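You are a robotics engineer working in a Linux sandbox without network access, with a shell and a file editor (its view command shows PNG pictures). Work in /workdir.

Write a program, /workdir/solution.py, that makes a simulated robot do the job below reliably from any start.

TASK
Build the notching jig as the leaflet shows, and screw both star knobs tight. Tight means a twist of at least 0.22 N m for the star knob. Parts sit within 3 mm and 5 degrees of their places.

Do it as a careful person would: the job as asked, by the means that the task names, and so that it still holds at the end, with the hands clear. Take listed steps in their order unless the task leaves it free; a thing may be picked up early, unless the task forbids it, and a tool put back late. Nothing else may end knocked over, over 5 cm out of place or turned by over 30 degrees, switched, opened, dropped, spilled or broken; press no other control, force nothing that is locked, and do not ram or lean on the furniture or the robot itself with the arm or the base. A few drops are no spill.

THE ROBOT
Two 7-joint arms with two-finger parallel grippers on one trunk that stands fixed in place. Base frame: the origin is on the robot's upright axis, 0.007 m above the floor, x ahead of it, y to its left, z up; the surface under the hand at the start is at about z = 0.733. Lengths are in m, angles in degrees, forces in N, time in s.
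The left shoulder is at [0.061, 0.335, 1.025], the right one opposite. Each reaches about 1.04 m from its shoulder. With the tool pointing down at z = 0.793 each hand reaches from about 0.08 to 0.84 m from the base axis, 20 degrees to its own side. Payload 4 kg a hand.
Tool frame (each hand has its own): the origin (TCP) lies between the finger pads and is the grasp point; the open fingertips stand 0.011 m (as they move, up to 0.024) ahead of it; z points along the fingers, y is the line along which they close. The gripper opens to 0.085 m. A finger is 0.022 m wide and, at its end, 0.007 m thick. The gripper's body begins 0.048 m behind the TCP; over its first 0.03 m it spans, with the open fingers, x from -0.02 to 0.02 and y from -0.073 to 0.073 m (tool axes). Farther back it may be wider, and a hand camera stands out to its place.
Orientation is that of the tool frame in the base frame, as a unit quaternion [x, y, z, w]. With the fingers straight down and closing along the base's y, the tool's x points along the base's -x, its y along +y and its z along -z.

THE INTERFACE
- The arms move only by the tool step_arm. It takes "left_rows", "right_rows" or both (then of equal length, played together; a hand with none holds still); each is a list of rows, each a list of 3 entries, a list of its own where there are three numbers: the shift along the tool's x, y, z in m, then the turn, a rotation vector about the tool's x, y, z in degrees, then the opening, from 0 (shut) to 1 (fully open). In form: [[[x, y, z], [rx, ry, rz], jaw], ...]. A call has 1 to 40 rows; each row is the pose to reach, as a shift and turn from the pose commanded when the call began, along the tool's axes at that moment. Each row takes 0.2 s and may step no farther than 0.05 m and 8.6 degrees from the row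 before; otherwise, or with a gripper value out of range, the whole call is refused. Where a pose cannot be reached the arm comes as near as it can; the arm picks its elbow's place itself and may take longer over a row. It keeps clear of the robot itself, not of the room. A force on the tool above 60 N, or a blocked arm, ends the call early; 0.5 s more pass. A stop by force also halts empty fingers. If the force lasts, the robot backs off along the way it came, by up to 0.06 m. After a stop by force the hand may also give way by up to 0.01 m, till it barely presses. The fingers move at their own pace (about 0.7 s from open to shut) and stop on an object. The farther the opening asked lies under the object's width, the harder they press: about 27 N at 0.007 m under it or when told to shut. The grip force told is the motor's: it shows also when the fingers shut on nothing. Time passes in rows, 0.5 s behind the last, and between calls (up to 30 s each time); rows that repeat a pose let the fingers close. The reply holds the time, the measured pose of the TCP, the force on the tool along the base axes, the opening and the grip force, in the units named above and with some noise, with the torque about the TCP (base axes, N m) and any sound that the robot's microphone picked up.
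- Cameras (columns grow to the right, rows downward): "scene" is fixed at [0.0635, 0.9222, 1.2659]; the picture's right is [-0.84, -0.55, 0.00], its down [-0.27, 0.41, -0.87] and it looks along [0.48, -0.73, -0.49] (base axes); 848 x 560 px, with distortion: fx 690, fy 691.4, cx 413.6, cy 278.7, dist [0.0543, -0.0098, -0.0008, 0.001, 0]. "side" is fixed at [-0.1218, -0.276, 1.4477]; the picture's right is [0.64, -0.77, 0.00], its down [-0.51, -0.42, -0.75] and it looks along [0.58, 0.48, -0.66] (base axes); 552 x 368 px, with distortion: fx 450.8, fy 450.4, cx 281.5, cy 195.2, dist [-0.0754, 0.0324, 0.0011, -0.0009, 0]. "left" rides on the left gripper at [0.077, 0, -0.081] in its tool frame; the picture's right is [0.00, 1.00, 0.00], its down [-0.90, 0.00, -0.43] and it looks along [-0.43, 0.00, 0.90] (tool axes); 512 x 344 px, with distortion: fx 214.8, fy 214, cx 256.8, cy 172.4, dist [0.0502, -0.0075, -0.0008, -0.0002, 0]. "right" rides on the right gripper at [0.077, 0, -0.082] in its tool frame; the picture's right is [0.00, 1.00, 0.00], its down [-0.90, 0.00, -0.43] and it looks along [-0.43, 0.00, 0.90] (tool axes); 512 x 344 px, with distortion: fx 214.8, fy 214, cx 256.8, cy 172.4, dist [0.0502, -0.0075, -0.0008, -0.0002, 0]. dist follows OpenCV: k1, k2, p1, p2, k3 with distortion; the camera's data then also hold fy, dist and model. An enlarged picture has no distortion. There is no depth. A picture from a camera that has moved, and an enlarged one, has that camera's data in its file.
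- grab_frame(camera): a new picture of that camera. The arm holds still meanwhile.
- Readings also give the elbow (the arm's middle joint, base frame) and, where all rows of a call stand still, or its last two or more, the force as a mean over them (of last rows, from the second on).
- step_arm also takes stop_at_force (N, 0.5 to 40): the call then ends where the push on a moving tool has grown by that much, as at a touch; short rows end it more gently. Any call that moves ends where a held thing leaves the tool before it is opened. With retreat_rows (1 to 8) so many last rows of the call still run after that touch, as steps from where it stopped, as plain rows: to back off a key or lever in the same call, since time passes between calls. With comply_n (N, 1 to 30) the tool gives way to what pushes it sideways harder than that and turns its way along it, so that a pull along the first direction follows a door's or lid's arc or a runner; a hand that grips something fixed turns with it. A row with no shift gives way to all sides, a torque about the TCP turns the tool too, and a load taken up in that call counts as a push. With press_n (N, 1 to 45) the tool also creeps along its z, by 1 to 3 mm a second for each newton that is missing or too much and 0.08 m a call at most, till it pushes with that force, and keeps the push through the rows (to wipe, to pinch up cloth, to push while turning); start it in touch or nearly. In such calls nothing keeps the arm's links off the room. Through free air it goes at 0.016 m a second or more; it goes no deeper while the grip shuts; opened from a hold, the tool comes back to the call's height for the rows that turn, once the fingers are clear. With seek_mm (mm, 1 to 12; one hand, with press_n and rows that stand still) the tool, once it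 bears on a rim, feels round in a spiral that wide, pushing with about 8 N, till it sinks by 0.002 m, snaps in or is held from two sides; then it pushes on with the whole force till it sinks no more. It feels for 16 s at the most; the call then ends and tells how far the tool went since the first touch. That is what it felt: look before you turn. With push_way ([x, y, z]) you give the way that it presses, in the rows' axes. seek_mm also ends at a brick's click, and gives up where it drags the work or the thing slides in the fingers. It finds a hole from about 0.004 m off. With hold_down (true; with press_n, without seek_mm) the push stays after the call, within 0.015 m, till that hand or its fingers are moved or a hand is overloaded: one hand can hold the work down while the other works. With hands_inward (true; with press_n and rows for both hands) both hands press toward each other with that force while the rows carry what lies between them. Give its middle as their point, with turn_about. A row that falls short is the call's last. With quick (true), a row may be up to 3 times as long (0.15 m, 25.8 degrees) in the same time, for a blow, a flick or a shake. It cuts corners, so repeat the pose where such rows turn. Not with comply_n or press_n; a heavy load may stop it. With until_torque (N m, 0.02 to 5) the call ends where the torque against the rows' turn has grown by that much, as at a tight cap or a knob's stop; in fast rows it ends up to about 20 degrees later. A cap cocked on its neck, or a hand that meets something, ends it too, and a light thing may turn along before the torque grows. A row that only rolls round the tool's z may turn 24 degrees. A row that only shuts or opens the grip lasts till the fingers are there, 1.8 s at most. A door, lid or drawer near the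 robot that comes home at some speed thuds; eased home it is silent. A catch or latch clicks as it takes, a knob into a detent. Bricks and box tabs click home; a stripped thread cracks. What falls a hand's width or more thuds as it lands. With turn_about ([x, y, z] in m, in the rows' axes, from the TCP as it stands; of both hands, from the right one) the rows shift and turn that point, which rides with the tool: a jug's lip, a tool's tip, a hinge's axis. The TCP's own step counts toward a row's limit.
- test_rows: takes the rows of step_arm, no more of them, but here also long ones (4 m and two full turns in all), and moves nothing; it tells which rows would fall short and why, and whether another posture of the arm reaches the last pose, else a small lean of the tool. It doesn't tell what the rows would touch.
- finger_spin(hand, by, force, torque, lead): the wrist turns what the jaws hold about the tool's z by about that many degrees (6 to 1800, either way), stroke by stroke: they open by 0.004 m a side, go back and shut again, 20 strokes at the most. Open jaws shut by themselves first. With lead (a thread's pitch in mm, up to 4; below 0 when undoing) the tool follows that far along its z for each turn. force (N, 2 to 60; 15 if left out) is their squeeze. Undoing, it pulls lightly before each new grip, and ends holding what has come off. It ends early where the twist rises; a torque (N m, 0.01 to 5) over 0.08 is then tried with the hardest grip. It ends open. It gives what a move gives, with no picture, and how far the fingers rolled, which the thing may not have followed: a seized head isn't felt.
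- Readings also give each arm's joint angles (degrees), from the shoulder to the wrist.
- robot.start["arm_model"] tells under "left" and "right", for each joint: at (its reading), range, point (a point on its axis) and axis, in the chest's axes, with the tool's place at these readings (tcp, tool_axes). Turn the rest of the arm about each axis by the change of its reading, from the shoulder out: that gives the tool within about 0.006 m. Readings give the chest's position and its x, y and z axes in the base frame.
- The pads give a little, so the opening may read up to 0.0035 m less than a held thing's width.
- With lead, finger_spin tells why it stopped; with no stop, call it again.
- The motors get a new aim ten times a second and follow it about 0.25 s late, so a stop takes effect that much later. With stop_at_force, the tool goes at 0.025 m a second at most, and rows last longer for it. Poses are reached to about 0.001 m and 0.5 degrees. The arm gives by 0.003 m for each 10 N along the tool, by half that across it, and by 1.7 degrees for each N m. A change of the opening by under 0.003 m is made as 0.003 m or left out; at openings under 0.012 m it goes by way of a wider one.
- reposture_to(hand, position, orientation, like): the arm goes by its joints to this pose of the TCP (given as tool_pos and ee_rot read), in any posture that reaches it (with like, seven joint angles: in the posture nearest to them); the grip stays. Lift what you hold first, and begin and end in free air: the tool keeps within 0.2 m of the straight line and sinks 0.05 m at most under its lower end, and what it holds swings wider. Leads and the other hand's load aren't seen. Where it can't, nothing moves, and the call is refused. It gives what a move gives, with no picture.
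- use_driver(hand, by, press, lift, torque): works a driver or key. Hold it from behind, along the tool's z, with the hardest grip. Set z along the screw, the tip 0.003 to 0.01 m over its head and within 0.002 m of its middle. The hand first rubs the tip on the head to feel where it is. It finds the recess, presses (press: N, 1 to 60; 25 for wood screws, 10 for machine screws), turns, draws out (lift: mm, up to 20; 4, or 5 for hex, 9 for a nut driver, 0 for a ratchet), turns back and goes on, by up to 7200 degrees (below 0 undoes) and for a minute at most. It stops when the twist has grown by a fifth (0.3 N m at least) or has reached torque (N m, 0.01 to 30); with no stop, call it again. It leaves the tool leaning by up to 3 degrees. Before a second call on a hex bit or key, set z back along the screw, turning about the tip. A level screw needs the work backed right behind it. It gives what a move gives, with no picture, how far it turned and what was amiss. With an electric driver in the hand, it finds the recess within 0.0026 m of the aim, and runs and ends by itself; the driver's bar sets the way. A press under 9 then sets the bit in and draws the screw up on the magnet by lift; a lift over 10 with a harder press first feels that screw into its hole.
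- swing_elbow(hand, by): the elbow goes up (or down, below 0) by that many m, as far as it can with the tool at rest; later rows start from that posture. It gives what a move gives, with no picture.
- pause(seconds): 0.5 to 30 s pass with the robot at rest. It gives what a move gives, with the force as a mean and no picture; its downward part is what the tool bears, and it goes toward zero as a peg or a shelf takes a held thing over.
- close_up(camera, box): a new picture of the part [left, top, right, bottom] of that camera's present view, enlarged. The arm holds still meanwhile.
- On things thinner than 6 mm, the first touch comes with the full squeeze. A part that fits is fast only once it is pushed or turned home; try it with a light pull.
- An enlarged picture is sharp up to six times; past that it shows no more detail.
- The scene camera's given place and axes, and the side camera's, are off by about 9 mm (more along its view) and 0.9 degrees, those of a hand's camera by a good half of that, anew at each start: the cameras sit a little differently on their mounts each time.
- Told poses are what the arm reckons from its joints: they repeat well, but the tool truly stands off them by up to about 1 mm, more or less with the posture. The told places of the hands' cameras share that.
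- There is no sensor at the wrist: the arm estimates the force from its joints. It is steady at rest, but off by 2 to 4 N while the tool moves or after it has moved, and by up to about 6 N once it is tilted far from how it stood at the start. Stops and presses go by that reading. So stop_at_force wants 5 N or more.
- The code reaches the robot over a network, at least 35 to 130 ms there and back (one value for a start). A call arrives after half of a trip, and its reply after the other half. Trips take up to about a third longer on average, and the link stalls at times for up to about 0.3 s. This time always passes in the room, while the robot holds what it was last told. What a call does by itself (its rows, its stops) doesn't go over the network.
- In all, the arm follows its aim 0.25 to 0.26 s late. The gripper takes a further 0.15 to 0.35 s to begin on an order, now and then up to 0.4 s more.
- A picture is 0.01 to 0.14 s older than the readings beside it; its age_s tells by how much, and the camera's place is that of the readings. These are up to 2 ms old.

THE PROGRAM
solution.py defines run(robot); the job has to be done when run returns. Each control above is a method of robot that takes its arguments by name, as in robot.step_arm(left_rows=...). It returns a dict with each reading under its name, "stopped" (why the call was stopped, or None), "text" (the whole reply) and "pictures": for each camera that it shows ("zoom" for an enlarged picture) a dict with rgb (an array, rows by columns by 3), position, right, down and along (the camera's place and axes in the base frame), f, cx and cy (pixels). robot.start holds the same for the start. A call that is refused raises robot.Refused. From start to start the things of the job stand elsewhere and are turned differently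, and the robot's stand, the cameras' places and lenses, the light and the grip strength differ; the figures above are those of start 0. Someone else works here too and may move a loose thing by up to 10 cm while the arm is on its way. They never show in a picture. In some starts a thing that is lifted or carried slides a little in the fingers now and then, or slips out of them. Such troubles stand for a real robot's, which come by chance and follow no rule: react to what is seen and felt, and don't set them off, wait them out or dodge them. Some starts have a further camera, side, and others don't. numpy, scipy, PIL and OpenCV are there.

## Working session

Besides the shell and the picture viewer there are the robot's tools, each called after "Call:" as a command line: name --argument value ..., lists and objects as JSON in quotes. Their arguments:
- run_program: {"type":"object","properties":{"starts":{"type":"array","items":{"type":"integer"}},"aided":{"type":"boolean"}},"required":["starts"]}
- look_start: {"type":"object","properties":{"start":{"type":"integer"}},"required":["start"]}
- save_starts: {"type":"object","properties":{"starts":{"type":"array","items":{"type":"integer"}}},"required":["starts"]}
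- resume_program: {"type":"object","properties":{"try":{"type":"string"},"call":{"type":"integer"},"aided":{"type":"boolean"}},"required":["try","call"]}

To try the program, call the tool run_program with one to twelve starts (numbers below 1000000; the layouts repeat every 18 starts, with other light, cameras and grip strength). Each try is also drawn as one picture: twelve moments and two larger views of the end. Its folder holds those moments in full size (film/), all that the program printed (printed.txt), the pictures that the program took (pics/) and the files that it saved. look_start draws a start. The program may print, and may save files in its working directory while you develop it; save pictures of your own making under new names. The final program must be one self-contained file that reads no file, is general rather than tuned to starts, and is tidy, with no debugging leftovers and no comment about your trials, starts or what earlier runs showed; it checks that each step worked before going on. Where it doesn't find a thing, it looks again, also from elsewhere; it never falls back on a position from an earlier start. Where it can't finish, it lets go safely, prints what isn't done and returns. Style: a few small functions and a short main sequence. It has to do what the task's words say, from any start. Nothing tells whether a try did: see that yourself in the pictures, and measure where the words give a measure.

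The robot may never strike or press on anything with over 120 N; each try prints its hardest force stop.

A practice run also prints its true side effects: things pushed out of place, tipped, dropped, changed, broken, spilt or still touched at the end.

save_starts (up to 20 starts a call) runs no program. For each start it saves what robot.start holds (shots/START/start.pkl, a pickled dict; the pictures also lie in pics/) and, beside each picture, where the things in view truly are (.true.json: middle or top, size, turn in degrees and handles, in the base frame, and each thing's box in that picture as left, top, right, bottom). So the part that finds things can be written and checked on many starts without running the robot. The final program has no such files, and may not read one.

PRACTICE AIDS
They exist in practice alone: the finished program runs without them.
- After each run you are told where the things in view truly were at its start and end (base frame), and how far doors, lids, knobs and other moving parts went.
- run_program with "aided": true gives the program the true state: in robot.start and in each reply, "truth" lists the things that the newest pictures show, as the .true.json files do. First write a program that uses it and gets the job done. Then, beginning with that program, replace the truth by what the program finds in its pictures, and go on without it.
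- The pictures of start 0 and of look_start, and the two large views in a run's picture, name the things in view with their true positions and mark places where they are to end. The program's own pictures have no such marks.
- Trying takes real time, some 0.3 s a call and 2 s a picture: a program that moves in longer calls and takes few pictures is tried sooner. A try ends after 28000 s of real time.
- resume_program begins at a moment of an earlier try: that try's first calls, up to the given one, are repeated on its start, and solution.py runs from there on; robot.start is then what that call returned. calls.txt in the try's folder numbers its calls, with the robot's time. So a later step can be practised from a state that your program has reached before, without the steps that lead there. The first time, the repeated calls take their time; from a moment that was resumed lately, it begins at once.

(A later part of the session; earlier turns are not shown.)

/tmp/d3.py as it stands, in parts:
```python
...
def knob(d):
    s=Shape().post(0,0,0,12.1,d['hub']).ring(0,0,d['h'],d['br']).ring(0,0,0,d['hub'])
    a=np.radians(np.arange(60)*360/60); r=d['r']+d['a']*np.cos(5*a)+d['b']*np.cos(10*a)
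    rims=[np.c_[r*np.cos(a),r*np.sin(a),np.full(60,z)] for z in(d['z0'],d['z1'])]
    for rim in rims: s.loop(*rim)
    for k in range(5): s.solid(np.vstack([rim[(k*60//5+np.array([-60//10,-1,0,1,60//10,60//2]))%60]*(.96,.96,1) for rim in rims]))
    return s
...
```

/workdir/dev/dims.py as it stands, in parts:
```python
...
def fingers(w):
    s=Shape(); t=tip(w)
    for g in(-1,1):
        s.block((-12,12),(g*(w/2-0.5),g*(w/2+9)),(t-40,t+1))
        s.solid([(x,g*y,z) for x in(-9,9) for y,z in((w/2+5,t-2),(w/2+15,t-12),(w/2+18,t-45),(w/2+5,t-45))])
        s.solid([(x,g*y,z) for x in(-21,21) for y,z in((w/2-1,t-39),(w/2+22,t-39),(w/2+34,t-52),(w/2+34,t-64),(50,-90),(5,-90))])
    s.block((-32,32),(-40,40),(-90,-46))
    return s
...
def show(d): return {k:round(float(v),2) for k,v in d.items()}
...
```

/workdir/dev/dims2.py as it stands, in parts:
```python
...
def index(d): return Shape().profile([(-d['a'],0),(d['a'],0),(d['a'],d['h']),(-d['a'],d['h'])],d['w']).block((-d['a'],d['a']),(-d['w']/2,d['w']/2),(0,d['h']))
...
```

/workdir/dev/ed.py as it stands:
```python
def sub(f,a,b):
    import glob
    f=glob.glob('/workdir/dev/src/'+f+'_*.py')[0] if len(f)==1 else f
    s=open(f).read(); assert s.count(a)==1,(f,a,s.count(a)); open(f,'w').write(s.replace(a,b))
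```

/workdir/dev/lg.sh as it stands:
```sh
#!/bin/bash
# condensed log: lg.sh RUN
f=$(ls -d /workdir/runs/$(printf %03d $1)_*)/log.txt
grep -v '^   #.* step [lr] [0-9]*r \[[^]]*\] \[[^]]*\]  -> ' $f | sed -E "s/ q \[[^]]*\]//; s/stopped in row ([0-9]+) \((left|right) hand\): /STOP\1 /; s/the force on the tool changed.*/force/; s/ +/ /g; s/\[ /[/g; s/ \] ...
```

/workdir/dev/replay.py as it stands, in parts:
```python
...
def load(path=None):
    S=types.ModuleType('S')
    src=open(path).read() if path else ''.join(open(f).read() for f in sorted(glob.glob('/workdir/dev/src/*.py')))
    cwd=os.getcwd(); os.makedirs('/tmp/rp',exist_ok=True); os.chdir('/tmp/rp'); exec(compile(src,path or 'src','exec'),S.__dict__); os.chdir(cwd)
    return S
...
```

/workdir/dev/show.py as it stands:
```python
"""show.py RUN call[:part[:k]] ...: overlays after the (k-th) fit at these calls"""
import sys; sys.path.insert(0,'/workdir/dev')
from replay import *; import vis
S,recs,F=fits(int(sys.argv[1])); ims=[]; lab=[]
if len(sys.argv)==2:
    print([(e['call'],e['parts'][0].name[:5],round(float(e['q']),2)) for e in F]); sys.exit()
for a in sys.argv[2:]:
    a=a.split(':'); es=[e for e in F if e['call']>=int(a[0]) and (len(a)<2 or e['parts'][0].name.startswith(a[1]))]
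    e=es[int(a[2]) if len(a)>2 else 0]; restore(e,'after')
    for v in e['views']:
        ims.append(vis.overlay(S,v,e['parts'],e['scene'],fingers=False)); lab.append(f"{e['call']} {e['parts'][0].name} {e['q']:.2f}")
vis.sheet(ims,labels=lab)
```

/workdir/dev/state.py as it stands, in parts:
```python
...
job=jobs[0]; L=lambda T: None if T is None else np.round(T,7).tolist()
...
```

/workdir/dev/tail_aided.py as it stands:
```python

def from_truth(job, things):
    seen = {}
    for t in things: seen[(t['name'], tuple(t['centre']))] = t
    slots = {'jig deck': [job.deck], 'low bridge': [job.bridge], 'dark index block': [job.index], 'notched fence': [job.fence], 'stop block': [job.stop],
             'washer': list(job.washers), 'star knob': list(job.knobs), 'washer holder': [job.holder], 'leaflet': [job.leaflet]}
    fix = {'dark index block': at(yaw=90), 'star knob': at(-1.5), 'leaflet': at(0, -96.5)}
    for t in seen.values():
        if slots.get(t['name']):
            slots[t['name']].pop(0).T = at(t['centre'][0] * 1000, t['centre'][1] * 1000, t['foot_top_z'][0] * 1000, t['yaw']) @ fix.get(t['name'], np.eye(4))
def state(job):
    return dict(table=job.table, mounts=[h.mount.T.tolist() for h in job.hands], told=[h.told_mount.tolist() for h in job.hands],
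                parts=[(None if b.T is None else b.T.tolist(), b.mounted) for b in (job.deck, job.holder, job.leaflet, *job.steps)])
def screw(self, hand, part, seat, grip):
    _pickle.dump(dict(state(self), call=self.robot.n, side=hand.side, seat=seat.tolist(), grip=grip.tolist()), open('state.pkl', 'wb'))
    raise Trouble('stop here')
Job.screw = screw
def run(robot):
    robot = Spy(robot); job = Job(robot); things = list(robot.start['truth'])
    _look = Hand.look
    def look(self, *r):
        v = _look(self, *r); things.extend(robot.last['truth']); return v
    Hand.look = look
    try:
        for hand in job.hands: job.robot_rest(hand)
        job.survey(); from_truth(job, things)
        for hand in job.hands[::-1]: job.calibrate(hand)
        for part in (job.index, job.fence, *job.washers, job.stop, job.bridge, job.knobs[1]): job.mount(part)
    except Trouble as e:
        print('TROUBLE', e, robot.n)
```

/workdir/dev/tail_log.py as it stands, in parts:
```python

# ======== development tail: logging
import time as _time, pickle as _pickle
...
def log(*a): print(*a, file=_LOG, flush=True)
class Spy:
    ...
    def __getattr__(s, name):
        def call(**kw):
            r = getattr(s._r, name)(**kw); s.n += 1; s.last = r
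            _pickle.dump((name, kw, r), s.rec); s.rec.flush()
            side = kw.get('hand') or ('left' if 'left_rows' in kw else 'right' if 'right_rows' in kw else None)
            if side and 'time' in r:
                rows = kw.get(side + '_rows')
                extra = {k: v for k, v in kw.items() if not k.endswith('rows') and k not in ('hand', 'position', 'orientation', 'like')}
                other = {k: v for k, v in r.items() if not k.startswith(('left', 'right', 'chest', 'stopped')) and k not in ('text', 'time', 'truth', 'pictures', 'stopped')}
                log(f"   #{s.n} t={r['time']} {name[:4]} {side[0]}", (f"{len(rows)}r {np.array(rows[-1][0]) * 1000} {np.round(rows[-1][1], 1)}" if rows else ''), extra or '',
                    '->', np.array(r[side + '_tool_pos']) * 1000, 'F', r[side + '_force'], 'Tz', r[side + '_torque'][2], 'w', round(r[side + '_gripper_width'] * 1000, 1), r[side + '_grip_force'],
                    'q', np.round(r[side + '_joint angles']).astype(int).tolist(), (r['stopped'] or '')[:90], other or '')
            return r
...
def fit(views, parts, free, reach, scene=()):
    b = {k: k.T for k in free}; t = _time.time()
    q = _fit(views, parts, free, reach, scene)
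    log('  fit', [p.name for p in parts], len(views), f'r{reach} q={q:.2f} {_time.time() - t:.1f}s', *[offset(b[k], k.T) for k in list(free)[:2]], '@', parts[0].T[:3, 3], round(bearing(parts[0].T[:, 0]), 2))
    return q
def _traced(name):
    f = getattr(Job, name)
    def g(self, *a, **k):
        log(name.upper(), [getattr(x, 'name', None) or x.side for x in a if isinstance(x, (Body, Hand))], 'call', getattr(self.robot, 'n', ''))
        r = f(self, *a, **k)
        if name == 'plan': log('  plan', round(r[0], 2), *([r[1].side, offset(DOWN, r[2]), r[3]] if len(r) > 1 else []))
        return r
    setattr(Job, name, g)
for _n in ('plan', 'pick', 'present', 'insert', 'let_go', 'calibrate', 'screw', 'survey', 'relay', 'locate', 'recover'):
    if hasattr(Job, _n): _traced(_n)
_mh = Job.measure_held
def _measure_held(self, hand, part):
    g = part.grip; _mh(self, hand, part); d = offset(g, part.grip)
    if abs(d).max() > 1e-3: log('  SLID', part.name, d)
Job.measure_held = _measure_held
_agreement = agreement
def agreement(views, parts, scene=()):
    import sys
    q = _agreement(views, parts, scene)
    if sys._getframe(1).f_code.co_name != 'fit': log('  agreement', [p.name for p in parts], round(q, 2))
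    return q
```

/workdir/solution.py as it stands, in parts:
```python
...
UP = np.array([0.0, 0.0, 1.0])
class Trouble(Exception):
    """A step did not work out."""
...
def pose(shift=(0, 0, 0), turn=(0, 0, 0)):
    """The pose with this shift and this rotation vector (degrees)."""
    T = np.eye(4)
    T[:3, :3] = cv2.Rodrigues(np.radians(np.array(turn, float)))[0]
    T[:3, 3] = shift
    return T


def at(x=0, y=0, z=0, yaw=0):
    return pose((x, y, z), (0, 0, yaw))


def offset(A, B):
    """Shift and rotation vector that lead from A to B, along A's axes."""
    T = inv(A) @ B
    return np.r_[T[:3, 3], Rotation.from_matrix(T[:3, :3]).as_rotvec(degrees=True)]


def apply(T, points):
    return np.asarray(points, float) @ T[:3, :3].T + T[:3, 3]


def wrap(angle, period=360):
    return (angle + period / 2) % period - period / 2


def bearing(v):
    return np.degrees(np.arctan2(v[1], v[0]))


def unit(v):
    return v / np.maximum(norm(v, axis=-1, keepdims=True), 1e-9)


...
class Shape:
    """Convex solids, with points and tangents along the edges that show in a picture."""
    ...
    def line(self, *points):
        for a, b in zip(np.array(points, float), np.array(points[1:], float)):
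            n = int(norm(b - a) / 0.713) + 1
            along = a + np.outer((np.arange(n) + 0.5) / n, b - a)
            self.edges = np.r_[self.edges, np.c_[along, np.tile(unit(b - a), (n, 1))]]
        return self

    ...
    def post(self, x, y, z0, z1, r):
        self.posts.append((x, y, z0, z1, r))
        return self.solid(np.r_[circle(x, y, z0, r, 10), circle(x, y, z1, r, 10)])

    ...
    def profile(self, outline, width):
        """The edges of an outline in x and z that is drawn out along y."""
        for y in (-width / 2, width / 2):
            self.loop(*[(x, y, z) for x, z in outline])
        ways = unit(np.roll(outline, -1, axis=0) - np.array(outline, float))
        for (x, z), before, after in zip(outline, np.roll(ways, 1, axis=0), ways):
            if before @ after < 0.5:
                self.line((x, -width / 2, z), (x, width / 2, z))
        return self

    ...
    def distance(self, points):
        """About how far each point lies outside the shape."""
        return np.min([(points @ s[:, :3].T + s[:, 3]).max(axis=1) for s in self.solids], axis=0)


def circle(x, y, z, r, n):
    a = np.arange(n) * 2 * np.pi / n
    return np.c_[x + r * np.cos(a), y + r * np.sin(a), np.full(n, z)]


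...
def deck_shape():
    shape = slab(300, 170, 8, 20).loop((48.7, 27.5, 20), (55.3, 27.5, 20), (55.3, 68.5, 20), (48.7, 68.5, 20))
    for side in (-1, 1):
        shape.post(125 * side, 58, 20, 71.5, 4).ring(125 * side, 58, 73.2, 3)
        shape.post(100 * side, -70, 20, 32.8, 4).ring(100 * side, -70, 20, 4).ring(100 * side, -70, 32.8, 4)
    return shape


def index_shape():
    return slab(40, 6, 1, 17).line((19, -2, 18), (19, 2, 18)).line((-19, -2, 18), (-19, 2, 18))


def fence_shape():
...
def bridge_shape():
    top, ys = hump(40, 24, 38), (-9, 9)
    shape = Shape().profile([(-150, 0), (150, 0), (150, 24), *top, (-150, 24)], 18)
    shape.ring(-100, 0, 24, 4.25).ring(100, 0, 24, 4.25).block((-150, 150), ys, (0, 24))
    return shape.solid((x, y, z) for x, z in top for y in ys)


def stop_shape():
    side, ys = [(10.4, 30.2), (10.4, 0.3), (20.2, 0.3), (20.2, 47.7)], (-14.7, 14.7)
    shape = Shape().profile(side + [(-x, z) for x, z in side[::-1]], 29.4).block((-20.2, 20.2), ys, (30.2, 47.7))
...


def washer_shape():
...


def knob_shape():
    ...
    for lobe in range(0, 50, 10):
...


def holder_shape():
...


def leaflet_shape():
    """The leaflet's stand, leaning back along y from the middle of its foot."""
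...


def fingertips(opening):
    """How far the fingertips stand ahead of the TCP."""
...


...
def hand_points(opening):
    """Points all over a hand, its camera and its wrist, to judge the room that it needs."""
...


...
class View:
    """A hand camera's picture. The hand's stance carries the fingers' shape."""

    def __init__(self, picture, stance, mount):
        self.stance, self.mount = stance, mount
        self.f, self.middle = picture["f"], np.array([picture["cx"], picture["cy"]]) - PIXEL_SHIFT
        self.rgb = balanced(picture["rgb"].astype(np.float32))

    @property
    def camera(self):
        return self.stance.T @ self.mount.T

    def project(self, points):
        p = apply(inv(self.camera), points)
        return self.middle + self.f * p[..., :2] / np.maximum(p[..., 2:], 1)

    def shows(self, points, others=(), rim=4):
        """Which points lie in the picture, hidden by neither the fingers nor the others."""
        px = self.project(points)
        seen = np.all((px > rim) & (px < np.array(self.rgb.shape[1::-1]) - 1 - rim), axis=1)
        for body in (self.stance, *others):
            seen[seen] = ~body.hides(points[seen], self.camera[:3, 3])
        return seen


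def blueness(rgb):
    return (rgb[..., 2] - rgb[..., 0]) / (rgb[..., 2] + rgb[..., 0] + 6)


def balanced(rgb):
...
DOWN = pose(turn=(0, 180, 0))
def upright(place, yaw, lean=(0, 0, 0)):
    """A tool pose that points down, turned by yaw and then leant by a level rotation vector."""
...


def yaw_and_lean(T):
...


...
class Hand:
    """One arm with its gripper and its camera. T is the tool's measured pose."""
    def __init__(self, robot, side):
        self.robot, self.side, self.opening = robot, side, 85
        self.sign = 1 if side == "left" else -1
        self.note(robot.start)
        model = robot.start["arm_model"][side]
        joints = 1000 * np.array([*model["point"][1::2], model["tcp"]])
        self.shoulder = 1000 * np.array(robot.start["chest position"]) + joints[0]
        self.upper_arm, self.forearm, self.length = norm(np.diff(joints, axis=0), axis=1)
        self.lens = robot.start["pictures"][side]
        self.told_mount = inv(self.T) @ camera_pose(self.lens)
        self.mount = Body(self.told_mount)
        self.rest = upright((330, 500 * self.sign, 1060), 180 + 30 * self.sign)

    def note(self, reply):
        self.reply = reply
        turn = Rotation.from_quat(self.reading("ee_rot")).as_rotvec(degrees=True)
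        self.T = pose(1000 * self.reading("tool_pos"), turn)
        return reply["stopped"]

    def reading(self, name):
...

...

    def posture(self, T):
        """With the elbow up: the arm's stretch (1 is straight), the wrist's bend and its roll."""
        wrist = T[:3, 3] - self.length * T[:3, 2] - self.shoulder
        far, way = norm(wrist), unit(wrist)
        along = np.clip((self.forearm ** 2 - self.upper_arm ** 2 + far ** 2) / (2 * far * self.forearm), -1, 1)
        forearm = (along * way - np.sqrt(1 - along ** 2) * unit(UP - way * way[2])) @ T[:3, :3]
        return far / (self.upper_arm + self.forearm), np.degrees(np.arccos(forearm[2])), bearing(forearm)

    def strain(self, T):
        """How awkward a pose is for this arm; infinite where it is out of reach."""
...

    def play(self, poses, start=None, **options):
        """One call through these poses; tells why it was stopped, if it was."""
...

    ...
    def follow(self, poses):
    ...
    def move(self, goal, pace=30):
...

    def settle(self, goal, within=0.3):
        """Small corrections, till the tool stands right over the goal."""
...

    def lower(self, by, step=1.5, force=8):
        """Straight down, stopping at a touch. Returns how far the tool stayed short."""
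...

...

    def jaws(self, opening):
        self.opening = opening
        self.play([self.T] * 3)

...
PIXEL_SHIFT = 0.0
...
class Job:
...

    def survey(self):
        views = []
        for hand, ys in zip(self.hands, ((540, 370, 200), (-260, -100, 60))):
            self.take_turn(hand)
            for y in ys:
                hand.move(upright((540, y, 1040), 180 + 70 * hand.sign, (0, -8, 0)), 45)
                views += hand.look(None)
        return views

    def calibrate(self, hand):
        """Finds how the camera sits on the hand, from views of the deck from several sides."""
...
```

```bash
cd /workdir
cat > dev/src/f_job.py <<'EOF'
# ---------------------------------------------------------------- the job

class Part(Body):
    """A part of the kit. It looks the same after a turn by `period`, belongs at `seat` on its
    base, and first meets that base `entry` higher up. A grip is the jaws' yaw, the width there,
    the height of the contact and how far the fingertips reach past it."""

    def __init__(self, name, shape, period=360, base=None, seat=None, entry=0, grips=()):
        super().__init__(None, shape, name)
        self.period, self.base, self.seat, self.entry, self.grips = period, base, seat, entry, grips
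        self.long = np.ptp(np.vstack(shape.corners)[:, 0]) > 100
        self.mounted, self.grip, self.source = False, None, None

    @property
    def corners(self):
        return apply(self.T, np.vstack(self.shape.corners))

    @property
    def home(self):
        return self.base.T @ self.seat

    def turns(self):
        return [at(yaw=yaw) for yaw in range(0, 360, self.period)]

    def holds(self, leans):
        """The ways to hold it: the tool's pose on the part, the width between the jaws, a cost."""
        for (rank, (yaw, width, height, depth)), flip, lean in itertools.product(enumerate(self.grips), (0, 180), leans):
            aside = np.clip(-lean / 4, -5, 5) if depth < 5 else 0
            depth -= (11 - abs(aside)) * abs(np.sin(np.radians(lean))) * (depth > 5)
            tool = at(0, 0, height, yaw + flip) @ DOWN @ pose(turn=(0, lean, 0)) @ at(-aside, 0, depth - fingertips(width))
            yield tool, width, rank + abs(lean) / 15


class Job:
    def __init__(self, robot):
        self.robot = robot
        self.hands = [Hand(robot, "left"), Hand(robot, "right")]
        self.table = 740.0
        deck = self.deck = Part("deck", deck_shape())
        self.holder = Part("washer holder", holder_shape())
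        self.leaflet = Part("leaflet", leaflet_shape())
        self.index = Part("index block", index_shape(), 180, deck, at(52, 48, 14, 90), 6, [(0, 6, 14, 6)])
        self.fence = Part("fence", fence_shape(), 360, deck, at(0, 58, 20), 53.2, [(0, 20, 46, 17)])
        self.washers = [Part("washer", washer_shape(), 20, deck, at(x, 58, 62), 11.2, [(0, 24, 1.5, 4)]) for x in (-125, 125)]
        self.knobs = [Part("star knob", knob_shape(), 72, deck, at(x, 58, 65), 8.2, [(90, 37, 19, 13)]) for x in (-125, 125)]
        self.stop = Part("stop block", stop_shape(), 180, self.fence, at(-68, 0, 4, 90), 38, [(90, 41, 38, 14), (0, 30, 46, 6)])
        self.bridge = Part("bridge", bridge_shape(), 180, deck, at(0, -70, 20), 14, [(0, 18, 23, 16)])
        self.steps = [self.index, self.fence, *self.washers, *self.knobs, self.stop, self.bridge]

    @property
    def scene(self):
        return [body for body in (self.deck, self.holder, self.leaflet, *self.steps) if body.T is not None]

    # ---- moving about

    def crowding(self, points, ignore=None):
        """A cost for how near these points come to the things on the table."""
        gaps = [body.shape.distance(apply(inv(body.T), points)).min() for body in self.scene if body is not ignore]
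        return sum(max(10 - gap, 0) ** 2 / 20 + 100 * (gap < 0) for gap in gaps)

    def take_turn(self, hand):
        """The other hand makes room for this one."""
        for other in self.hands:
            if other is not hand and norm(offset(other.T, other.rest)[:3]) > 20:
                self.park(other)

    def park(self, hand):
        if hand.T[2, 3] < self.table + 200:
            self.fly(hand, hand.rest)
        hand.straighten()

    def lifted(self, T):
        """This pose of a part, raised to the height at which things are carried."""
        return at(z=max(self.table + CARRY_HEIGHT - T[2, 3], 20)) @ T

    def fly(self, hand, goal):
        """Through the air to the goal, by the route with the most room."""
        points = hand_points(hand.opening)[::3]
        if hand.load:
            points = np.r_[points, apply(hand.load.grip, hand.load.shape.edges[::10, :3])]
        routes = [hand.route(goal, detour) for detour in (0, 1, 100, 200)]
        costs = [k / 10 + max(self.crowding(apply(T, points), hand.load) + 50 * np.isinf(hand.strain(T)) for T in route[::2])
                 for k, route in enumerate(routes)]
        hand.follow(routes[np.argmin(costs)])

    def best_turn(self, hand, part, place, tool, points):
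        """Of the part's like turns at this place, the one that suits the hand best, and its cost."""
        best = (np.inf, None)
        for turn in part.turns():
            cost = max(hand.strain(T @ turn @ tool) for T in (place, self.lifted(place)))
            if cost < best[0]:
                best = min(best, (cost + self.crowding(apply(place @ turn, points), part), turn), key=FIRST)
        return best

    def plan(self, part, goal, leans):
        """The best hand and hold to take the part to the goal, with its turns at both ends."""
        plans = []
        for hand, (tool, width, cost) in itertools.product(self.hands, part.holds(leans)):
            points = apply(tool, hand_points(width + 12))
            cost += 100 * (part.shape.distance(points).min() < 2)
            points[:, 2] += max(1 - points[:, 2].min(), 0)
            costs, turns = zip(*[self.best_turn(hand, part, place, tool, points) for place in (part.T, goal)])
            plans.append((cost + sum(costs), hand, tool, width, *turns))
        return min(plans, key=FIRST)

    # ---- measuring

    def measure(self, views, part, reach, leeway=LYING):
        """Fits the part in the views; what is mounted on the deck goes with the deck."""
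        before = part.T
        if fit(views, [part], {part: leeway}, reach, self.scene) < 0.4:
            part.T = before
            raise Trouble(f"the {part.name} is not where it was expected")
        for other in self.steps:
            if other.mounted and part is self.deck:
                other.T = part.T @ inv(before) @ other.T

    def measure_base(self, hand, part, reach):
        views = hand.look(None, apply(part.home, circle(0, 0, 0, 45, 8)))
        for base in dict.fromkeys((self.deck, part.base)):
            self.measure(views, base, reach)

    def measure_load(self, hand):
        """Checks that the part is still held, and measures it anew if it has slid in the fingers."""
        part = hand.load
        if not hand.gripping:
            raise Trouble(f"the {part.name} slipped out of the fingers")
        near = part.shape.edges[:, :3][abs(apply(part.grip, part.shape.edges[:, :3])[:, 0] - 60) < (45 if part.long else 99)]
        views = hand.look(part.corners, apply(part.T, near)) if part.long else hand.look(part.corners)
        stance, across = views[0].stance.T, abs(part.grip[1, :3])
        part.T = stance @ part.grip
        options = [(agreement(views, [part], self.scene) + 0.2, part.T)]
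        for drop in (0, 3, 6):
            part.T = stance @ at(z=drop) @ part.grip
            options.append((fit(views, [part], {part: np.r_[3 - 2.5 * across, 0.5 + 5 * across]}, 4, self.scene), part.T))
        part.T = max(options, key=FIRST)[1]
        part.grip = inv(stance) @ part.T

    # ---- handling

    def hover(self, hand, part, tool, width):
        self.take_turn(hand)
        hand.opening = max(width + 12, 24)
        self.fly(hand, self.lifted(part.T) @ tool)

    def straddle(self, hand, part, tool, leeway=LYING):
        """From above the part: measures it and lowers the open fingers round it."""
        self.measure(hand.look(part.corners), part, 4, leeway)
        above = at(z=part.corners[:, 2].max() + 36 - (part.T @ tool)[2, 3])
        hand.move(above @ part.T @ tool)
        self.measure(hand.look(part.corners), part, 2, leeway)
        hand.settle(above @ part.T @ tool, 0.4)
        if hand.lower(hand.T[2, 3] - (part.T @ tool)[2, 3], 3) > 3:
            raise Trouble(f"the fingers met something over the {part.name}")

    def pick(self, hand, part, tool, width):
        self.hover(hand, part, tool, width)
        self.straddle(hand, part, tool)
        hand.jaws(0)
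        if abs(hand.width - width + 1) > 3.5:
            raise Trouble(f"the fingers missed the {part.name}")
        views = hand.look(part.corners)
        part.T = part.T @ at(yaw=offset(part.T, views[0].stance.T @ inv(tool))[5])
        self.measure(views, part, 2, (0.01 if part.long else 2, 2, 0.01, 0.01, 0.01, 0.01 if part is self.index else 5))
        hand.load, part.source, part.grip = part, part.T, inv(views[0].stance.T) @ part.T
        hand.rise(self.table + CARRY_HEIGHT - part.T[2, 3])

    def present(self, hand, part):
        """Brings the held part just over the place where it enters its seat."""
        aside = at(y=-0.7 * part.seat[1, 3] * part.long)
        self.fly(hand, self.lifted(part.base.T @ aside @ part.seat) @ inv(part.grip))
        self.measure_load(hand)
        self.measure_base(hand, part, 6)
        hand.move(part.home @ at(z=part.entry + 5) @ inv(part.grip))
        self.measure_load(hand)
        if not part.long:
            self.measure_base(hand, part, 2)
        hand.settle(part.home @ at(z=part.entry + 5) @ inv(part.grip))

    def insert(self, hand, part):
        """Lowers the part into its seat, feeling for the way if it lands on a rim."""
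        tips = apply(inv(part.grip), hand_points(hand.width))[:, 2].min()
        floor = part.home[2, 3] + max(1.7 - tips, 0)
        for feel in ({}, {"press_n": 7}, {"press_n": 6, "seek_mm": 2}, {"press_n": 6, "seek_mm": 4}):
            if feel:
                hand.press(**feel)
            if part.T[2, 3] < floor + 0.5 or hand.lower(part.T[2, 3] - floor + 0.7) < 1.9:
                return True
        hand.rise(part.home[2, 3] + part.entry + 15 - part.T[2, 3])
        return False

    def start_thread(self, hand, knob):
        """Sets the knob on its stud and gives it a first turn."""
        hand.lower(9)
        hand.twist(knob.T, STROKE, press_n=5)
        self.measure_load(hand)
        self.measure_base(hand, knob, 3)
        miss = offset(knob.home, knob.T)
        if norm(miss[:2]) < 1.5 and miss[2] < knob.entry:
            return True
        hand.twist(knob.T, -STROKE - 20)
        hand.rise(15)
        return False

    def let_go(self, hand):
        hand.load = None
        hand.jaws(min(max(hand.width + 10, 16), 85))
        hand.rise(40)

    def set_down(self, hand, place):
        self.fly(hand, self.lifted(place) @ inv(hand.load.grip))
        hand.lower(hand.load.T[2, 3] - place[2, 3] + 1, 3)
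        self.let_go(hand)
        self.rise_clear(hand)

    def rise_clear(self, hand):
        hand.rise(max(self.table + CARRY_HEIGHT + 24 - hand.T[2, 3], 1))

    def check_seat(self, hand, part):
        """Looks whether the part that was let go sits where it belongs."""
        rise = offset(part.home, part.T)[2] if part in self.knobs else 0
        turn = offset(part.home, part.T)[5] if part in self.knobs else 0
        views = hand.look(None, part.corners)
        self.measure(views, self.deck, 4)
        part.T = part.home @ at(z=rise, yaw=turn)
        self.measure(views, part, 2)
        if norm(offset(part.home, part.T)[:2]) > 2:
            raise Trouble(f"the {part.name} does not sit in its place")

    def relay(self, part):
        """Puts a part down on the deck, where both hands reach it."""
        places = [self.deck.T @ at(x, -15, 20, yaw) for x in (-50, 15) for yaw in (0, 90)]
        (cost, hand, tool, width, here, there), place = min(((self.plan(part, T, LEANS), T) for T in places), key=lambda p: p[0][0])
        if cost > 100 or part.long:
            raise Trouble(f"the {part.name} cannot be reached")
        part.T = part.T @ here
        self.pick(hand, part, tool, width)
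        self.set_down(hand, place @ there)
        part.T = place @ there

    def mount(self, part):
        leans, join = ([0], self.start_thread) if part in self.knobs else (LEANS, self.insert)
        if self.plan(part, part.home, leans)[0] > 100:
            self.relay(part)
        cost, hand, tool, width, here, there = self.plan(part, part.home, leans)
        if cost > 100:
            raise Trouble(f"there is no way to take the {part.name} to its place")
        part.T, part.seat = part.T @ here, part.seat @ there @ at(yaw=STROKE / 2 * (part in self.knobs))
        self.pick(hand, part, tool, width)
        for _ in range(2):
            self.present(hand, part)
            if join(hand, part):
                break
        else:
            raise Trouble(f"the {part.name} does not go home")
        self.let_go(hand)
        self.check_seat(hand, part)
        part.mounted = True
        self.rise_clear(hand)

    # ---- tightening

    def prop(self, helper, arm):
        """The best pose for pressing the deck down, clear of these points of the other arm."""
        options, points = [], hand_points(0)[::5]
        spots = apply(self.deck.T, [(x, y, 20) for x in (-132, -60, 0, 60, 132) for y in (-45, -10)])
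        leans = [np.zeros(3), *circle(0, 0, 0, 15, 8), *circle(0, 0, 0, 30, 8)]
        for spot, lean, yaw in itertools.product(spots, leans, range(0, 360, 60)):
            T = upright(spot, yaw, lean) @ at(z=-fingertips(0))
            if helper.strain(T) < np.inf:
                gap = min(cdist(apply(T, points), arm).min(), cdist(helper.links(T), arm).min() - 50)
                cost = max(helper.strain(T), helper.strain(at(z=100) @ T)) + norm(lean) / 30
                options.append((cost + max(220 - gap, 0) ** 2 / 1000 + 100 * (gap < 120), T))
        options = sorted(options, key=FIRST)[:40]
        return min(((cost + self.crowding(apply(T, points), self.deck), T) for cost, T in options), key=FIRST, default=(np.inf, None))

    def plan_tightening(self, knob):
        plans = []
        for hand, helper in (self.hands, self.hands[::-1]):
            tool, width, _ = next(knob.holds([0]))
            tool = at(1.3) @ tool
            cost, turn = self.best_turn(hand, knob, knob.T, tool, apply(tool, hand_points(width + 12)))
            extra, prop = self.prop(helper, hand.links(knob.T @ tool))
            plans.append((cost + extra, hand, tool, width, turn, helper, prop))
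        return min(plans, key=FIRST)

    def tighten(self, knob):
        """One hand presses the deck down while the other screws the knob home."""
        cost, hand, tool, width, turn, helper, prop = self.plan_tightening(knob)
        if cost > 100:
            raise Trouble("the deck cannot be held for tightening")
        knob.T = knob.T @ turn @ at(yaw=STROKE / 2)
        self.hover(hand, knob, tool, width)
        helper.opening = 0
        self.fly(helper, at(z=100) @ prop)
        helper.move(at(z=15) @ prop)
        helper.lower(20)
        helper.press(press_n=20, hold_down=True)
        self.straddle(hand, knob, tool, (3, 3, 3, 0.05, 0.05, 10))
        self.screw(hand, knob, tool)
        self.let_go(hand)
        self.rise_clear(helper)
        self.rise_clear(hand)

    def screw(self, hand, knob, tool):
        """Stroke by stroke, till the knob twice in a row stands the full twist."""
        wound, stops = 0, 0
        for _ in range(30):
            hand.jaws(0)
            start, slack = hand.T, offset(knob.home, knob.T)[2]
            stopped = hand.twist(knob.T, STROKE, 8 if slack > 1.2 else 4, until_torque=TWIST)
            turned = wrap(offset(start, hand.T)[5] - 90) + 90
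            stops = stops + 1 if stopped and (turned < 20 or not stops) else int(bool(stopped))
            if stops == 2:
                return
            wound += turned
            back = knob.period * round(wound / knob.period)
            wound -= back
            knob.T = knob.T @ at(z=-turned * LEAD / 360, yaw=back - turned)
            hand.jaws(hand.width + 10)
            hand.move(knob.T @ tool)
        raise Trouble("a star knob does not get tight")


EOF
python3 - <<'EOF'
import sys; sys.path.insert(0,'/workdir/dev')
from ed import sub
sub('a','import itertools\n','import itertools\nfrom operator import itemgetter\n')
sub('a','from scipy.spatial.transform','from scipy.spatial.distance import cdist\nfrom scipy.spatial.transform')
sub('a','UP = np.array([0.0, 0.0, 1.0])\n','''UP = np.array([0.0, 0.0, 1.0])
FIRST = itemgetter(0)
TABLE_COLOUR = np.array([72.0, 92.0, 112.0])
LYING = (10, 10, 0.1, 0.05, 0.05, 10)  # leeway of a thing that stands on a level top
LEANS = range(-30, 31, 10)  # degrees by which a hand may lean on a part
CARRY_HEIGHT = 108  # above the table
LEAD = 1.25  # of the studs' thread
STROKE = 144  # degrees that a knob is turned with one grip
TWIST = 0.4  # N m, with a margin for the error of the arm's estimate
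''')
sub('c',' - PIXEL_SHIFT','')
sub('b','''    for side in (-1, 1):
        shape.post(125''','''    for side in (-1, 1):
        shape.line((0.45 * side, -85, 20), (0.45 * side, 85, 20))
        shape.post(125''')
sub('b','if before @ after < 0.5:','if before @ after < 0.5 or z == foot:')
sub('b','def profile' if False else 'Shape().profile(outline, 20)','Shape().profile(outline, 20)') if False else None
EOF
python3 - <<'EOF'
import sys; sys.path.insert(0,'/workdir/dev')
from ed import sub
sub('a','if before @ after < 0.5:','if before @ after < 0.87:')
sub('d','''        self.robot, self.side, self.opening = robot, side, 85
''','''        self.robot, self.side, self.opening, self.load = robot, side, 85, None
''')
sub('d','''        return reply["stopped"]
''','''        if self.load:
            self.load.T = self.T @ self.load.grip
        return reply["stopped"]
''')
sub('d','''    def posture(self, T):
        """With the elbow up: the arm's stretch (1 is straight), the wrist's bend and its roll."""
        wrist = T[:3, 3] - self.length * T[:3, 2] - self.shoulder
        far, way = norm(wrist), unit(wrist)
        along = np.clip((self.forearm ** 2 - self.upper_arm ** 2 + far ** 2) / (2 * far * self.forearm), -1, 1)
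        forearm = (along * way - np.sqrt(1 - along ** 2) * unit(UP - way * way[2])) @ T[:3, :3]
        return far / (self.upper_arm + self.forearm), np.degrees(np.arccos(forearm[2])), bearing(forearm)
''','''    @property
    def gripping(self):
        return self.opening == 0 and self.width > 3

    def joints(self, T):
        """Where elbow and wrist are for this tool pose, with the elbow up."""
        wrist = T[:3, 3] - self.length * T[:3, 2]
        far, way = norm(wrist - self.shoulder), unit(wrist - self.shoulder)
        along = np.clip((self.forearm ** 2 - self.upper_arm ** 2 + far ** 2) / (2 * far * self.forearm), -1, 1)
        return wrist - self.forearm * (along * way - np.sqrt(1 - along ** 2) * unit(UP - way * way[2])), wrist

    def links(self, T):
        elbow, wrist = self.joints(T)
        return np.r_[np.linspace(elbow, wrist, 8), np.linspace(wrist, apply(T, (0, 0, -90)), 8)]

    def posture(self, T):
        """The arm's stretch (1 is straight), the wrist's bend and its roll."""
        elbow, wrist = self.joints(T)
        forearm = unit(wrist - elbow) @ T[:3, :3]
        return norm(wrist - self.shoulder) / (self.upper_arm + self.forearm), np.degrees(np.arccos(forearm[2])), bearing(forearm)
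''')
sub('d','''    def jaws(self, opening):''','''    def press(self, **options):
        self.play([self.T] * 6, push_way=(-UP @ self.T[:3, :3]).tolist(), **options)

    def twist(self, about, by, pace=8, **options):
        """Turns clockwise round an upright thread, sinking as the thread does."""
        axis = at(*about[:3, 3])
        angles = [*np.linspace(0, by, int(abs(by) / pace) + 2)[1:], by]
        return self.play([axis @ at(z=-a * LEAD / 360, yaw=-a) @ inv(axis) @ self.T for a in angles], **options)

    def straighten(self):
        """To the resting pose, with the elbow up."""
        like = [-self.sign * bearing(self.rest[:3, 3] - self.shoulder), 0, 0, 105, 0, 75, 0]
        if abs(self.reading("joint angles") - like).max() > 25 or norm(offset(self.T, self.rest)[:3]) > 20:
            self.note(self.robot.reposture_to(hand=self.side, position=(self.rest[:3, 3] / 1000).tolist(), like=like,
                                              orientation=Rotation.from_matrix(self.rest[:3, :3]).as_quat().tolist()))

    def jaws(self, opening):''')
f='/workdir/dev/tail_log.py'
s=open(f).read(); i=s.index('def _traced')
s=s[:i]+'''def _traced(name):
    f = getattr(Job, name)
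    def g(self, *a, **k):
        log(name.upper(), [getattr(x, 'name', None) or x.side for x in a if isinstance(x, (Body, Hand))], 'call', getattr(self.robot, 'n', ''))
        try: r = f(self, *a, **k)
        except Trouble as e:
            if not hasattr(e, 'told'): e.told = 1; log('TROUBLE', e, self.robot.n); print('T', e, self.robot.n)
            raise
        if name == 'plan': log('  plan', round(r[0], 2), r[1].side, offset(DOWN, r[2]), r[3])
        if name == 'plan_tightening': log('  plan', round(r[0], 2), r[1].side, r[6] is not None and (apply(inv(self.deck.T), r[6][:3, 3]), yaw_and_lean(r[6])))
        return r
    setattr(Job, name, g)
for _n in ('plan', 'pick', 'present', 'insert', 'check_seat', 'calibrate', 'screw', 'survey', 'relay', 'recover', 'mount', 'tighten', 'plan_tightening', 'start_thread', 'set_down'):
    if hasattr(Job, _n): _traced(_n)
_mh = Job.measure_load
def _measure_load(self, hand):
    part = hand.load; g = part.grip; _mh(self, hand); d = offset(g, part.grip)
    if abs(d).max() > 1e-3: log('  SLID', part.name, d); print('SLID', part.name, d, self.robot.n)
Job.measure_load = _measure_load
_agreement = agreement
def agreement(views, parts, scene=()):
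    import sys
    q = _agreement(views, parts, scene)
    if sys._getframe(1).f_code.co_name != 'fit': log('  agreement', [p.name for p in parts], round(q, 2))
    return q
'''
s=s.replace("k not in ('hand', 'position', 'orientation', 'like')","k not in ('hand', 'position', 'orientation', 'like', 'push_way')")
open(f,'w').write(s)
open('/workdir/dev/tail_aided.py','w').write('''
def from_truth(job, things):
    fix = {'dark index block': at(yaw=90), 'star knob': at(-1.5), 'leaflet': at(0, -96.5)}
    slots = {'jig deck': [job.deck], 'low bridge': [job.bridge], 'dark index block': [job.index], 'notched fence': [job.fence], 'stop block': [job.stop],
             'washer': job.washers, 'star knob': job.knobs, 'washer holder': [job.holder], 'leaflet': [job.leaflet]}
    for name, parts in slots.items():
        seen = {tuple(t['centre']): t for t in things if t['name'] == name}.values()
        Ts = [at(t['centre'][0] * 1000, t['centre'][1] * 1000, t['foot_top_z'][0] * 1000, t['yaw']) @ fix.get(name, np.eye(4)) for t in seen]
        if any(t['tilt'] > 20 for t in seen) and name != 'leaflet': raise SystemError(f'{name} tipped')
        Ts = [T for T in Ts if not any(p.mounted and norm((p.T - T)[:3, 3]) < 15 for p in parts)]
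        for p, T in zip([p for p in parts if not p.mounted], Ts):
            if p is job.deck and p.T is not None:
                for o in job.steps:
                    if o.mounted: o.T = T @ inv(p.T) @ o.T
            p.T = T
def run(robot):
    robot = Spy(robot); job = Job(robot); things = list(robot.start['truth'])
    _look = Hand.look
    def look(self, *r):
        v = _look(self, *r); things.extend(robot.last['truth']); return v
    Hand.look = look
    def persist(step, part):
        for k in range(4):
            try: return step(part)
            except Trouble as e:
                for hand in job.hands:
                    if hand.load and hand.gripping:
                        job.rise_clear(hand); job.set_down(hand, job.deck.T @ at(-50, -15, 20) if part in job.washers else part.source)
                    else: job.let_go(hand); job.rise_clear(hand)
                things.clear(); job.survey(); from_truth(job, things)
        raise SystemError('gave up')
    try:
        for hand in job.hands: job.park(hand)
        job.survey(); from_truth(job, things)
        for hand in job.hands[::-1]: job.calibrate(hand)
        for part in job.steps:
            persist(job.mount, part)
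            if part in job.knobs: persist(job.tighten, part)
        for hand in job.hands: job.park(hand)
    except (Trouble, SystemError) as e:
        print('END', e, robot.n)
''')
s=open('/workdir/runs/013_start0/solution.py').read(); a=s.index('    def survey(self):'); b=s.index('# ======== development tail')
t=open('/workdir/dev/src/f_job.py').read().rstrip()+'\n\n    # ---- finding things\n\n'+s[a:b].rstrip()+'\n\n\n'
open('/workdir/dev/src/f_job.py','w').write(t)
EOF
grep -n "z == foot" dev/src/*.py; dev/build.sh log aided
```

```text
Traceback (most recent call last):
  File "<stdin>", line 20, in <module>
  File "/workdir/dev/ed.py", line 4, in sub
    s=open(f).read(); assert s.count(a)==1,(f,a,s.count(a)); open(f,'w').write(s.replace(a,b))
                             ^^^^^^^^^^^^^
AssertionError: ('/workdir/dev/src/b_shapes.py', 'if before @ after < 0.5:', 0)
```

```bash
cd /workdir && cat > dev/plans.py <<'EOF'
import sys; sys.path.insert(0,'/workdir/dev')
from replay import *; import json, time
from multiprocessing import Pool
S=load(); exec(open('/workdir/dev/tail_aided.py').read(),S.__dict__)
def things(n): return [t for f in glob.glob(f'/workdir/shots/{n}/pics/*.true.json') for t in json.load(open(f))['things']]
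def one(n):
    R=types.SimpleNamespace(start=pickle.load(open(f'/workdir/shots/{n}/start.pkl','rb'))); job=S.Job(R); S.from_truth(job,things(n)); job.table=job.deck.T[2,3]; out=[]; t=time.time()
    for p in job.steps:
        leans=[0] if p in job.knobs else S.LEANS
        r=job.plan(p,p.home,leans); s=p.name[:3]+':'
        if r[0]>100:
            places=[job.deck.T@S.at(x,-15,20,yaw) for x in (-50,15) for yaw in (0,90)]
            q,T=min(((job.plan(p,T,S.LEANS),T) for T in places),key=lambda p:p[0][0]); s+=f'RELAY {q[1].side[0]}{q[0]:.0f}>'; p.T=T; r=job.plan(p,p.home,leans)
        s+=f'{r[1].side[0]}{r[0]:.0f}/{np.degrees(np.arccos(-r[2][2,2])):.0f}'; p.T=p.home; p.mounted=True
        if p in job.knobs:
            r=job.plan_tightening(p); s+=f'[{r[1].side[0]}{r[0]:.0f}'
            if r[6] is not None:
                arm=r[1].links(p.T@r[2]); s+=f' g{S.cdist(S.apply(r[6],S.hand_points(0)),arm).min():.0f},{S.cdist(r[5].links(r[6]),arm).min():.0f}]'
        out.append(s)
    return f'{n} '+' '.join(out)+f' {time.time()-t:.0f}s'
if __name__=='__main__':
    with Pool(os.cpu_count()) as P: print('\n'.join(P.map(one,range(18))))
EOF
nproc; OMP_NUM_THREADS=1 python3 dev/plans.py
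```

```text
2
0 ind:r4/0 fen:l3/0 was:r0/0 was:l1/10 sta:l0/0[r1 g217,283] sta:l1/0[l1 g217,278] sto:l1/10 bri:l1/0 4s
1 ind:l4/0 fen:l0/0 was:r0/0 was:r0/0 sta:l0/0[r1 g192,253] sta:r0/0[r1 g211,258] sto:r0/0 bri:l0/0 4s
2 ind:l4/0 fen:l0/0 was:l3/30 was:r2/20 sta:RELAY l0>linf/0[linf g196,281] sta:r0/0[r1 g218,285] sto:l2/20 bri:l0/0 4s
3 ind:l4/0 fen:RELAY linf>l0/0 was:l1/10 was:r0/0 sta:l1/0[l5 g167,246] sta:RELAY r2>l1/0[r1 g233,289] sto:r2/20 bri:l0/0 5s
4 ind:l4/0 fen:l0/0 was:l1/10 was:r0/0 sta:l0/0[l0 g208,276] sta:r0/0[r0 g210,278] sto:r0/0 bri:l1/0 4s
5 ind:l4/10 fen:l2/0 was:l3/30 was:r2/20 sta:l2/0[l2 g220,295] sta:l2/0[l116 g92,155] sto:l3/20 bri:l1/0 3s
6 ind:r4/0 fen:l1/0 was:l1/0 was:r0/0 sta:l0/0[l0 g213,276] sta:r0/0[r1 g223,300] sto:l0/0 bri:l1/10 4s
7 ind:r4/0 fen:l1/0 was:l0/0 was:r1/0 sta:l0/0[l1 g221,262] sta:r0/0[r1 g228,257] sto:l0/0 bri:l1/10 4s
8 ind:l4/0 fen:l0/0 was:l0/0 was:r0/0 sta:l0/0[l1 g254,293] sta:r0/0[r1 g228,278] sto:l0/0 bri:l0/0 4s
9 ind:l4/0 fen:l0/0 was:r0/0 was:r0/0 sta:r0/0[l1 g207,280] sta:l0/0[l1 g217,265] sto:l0/0 bri:l1/0 4s
10 ind:l4/0 fen:l2/20 was:l1/0 was:l1/0 sta:l0/0[l0 g213,275] sta:l0/0[l3 g178,259] sto:l0/0 bri:l1/0 3s
11 ind:r4/0 fen:l2/0 was:r0/0 was:l1/0 sta:l0/0[r0 g213,269] sta:l0/0[l0 g209,278] sto:l0/0 bri:l1/10 4s
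12 ind:l4/0 fen:l1/0 was:r0/0 was:l0/0 sta:l0/0[l1 g206,275] sta:l0/0[l0 g197,268] sto:l0/0 bri:l1/0 4s
13 ind:l4/0 fen:l0/0 was:l1/10 was:r0/0 sta:r1/0[l0 g203,265] sta:l0/0[r0 g214,278] sto:l1/0 bri:l0/0 4s
14 ind:l4/0 fen:l0/0 was:r1/10 was:r0/0 sta:r1/0[r2 g187,262] sta:r0/0[r1 g223,282] sto:r0/0 bri:l0/0 4s
15 ind:r5/10 fen:l0/0 was:l1/0 was:r0/0 sta:l0/0[l0 g203,265] sta:l0/0[r1 g217,297] sto:l0/0 bri:l1/10 4s
16 ind:l4/0 fen:l2/10 was:l1/10 was:l1/10 sta:l0/0[l7 g128,207] sta:RELAY l0>linf/0[linf g191,255] sto:l0/0 bri:RELAY linf>l1/0 5s
17 ind:l4/10 fen:l2/0 was:r0/0 was:r2/20 sta:r0/0[r1 g217,275] sta:l2/0[l3 g201,278] sto:r0/0 bri:l1/0 4s
```

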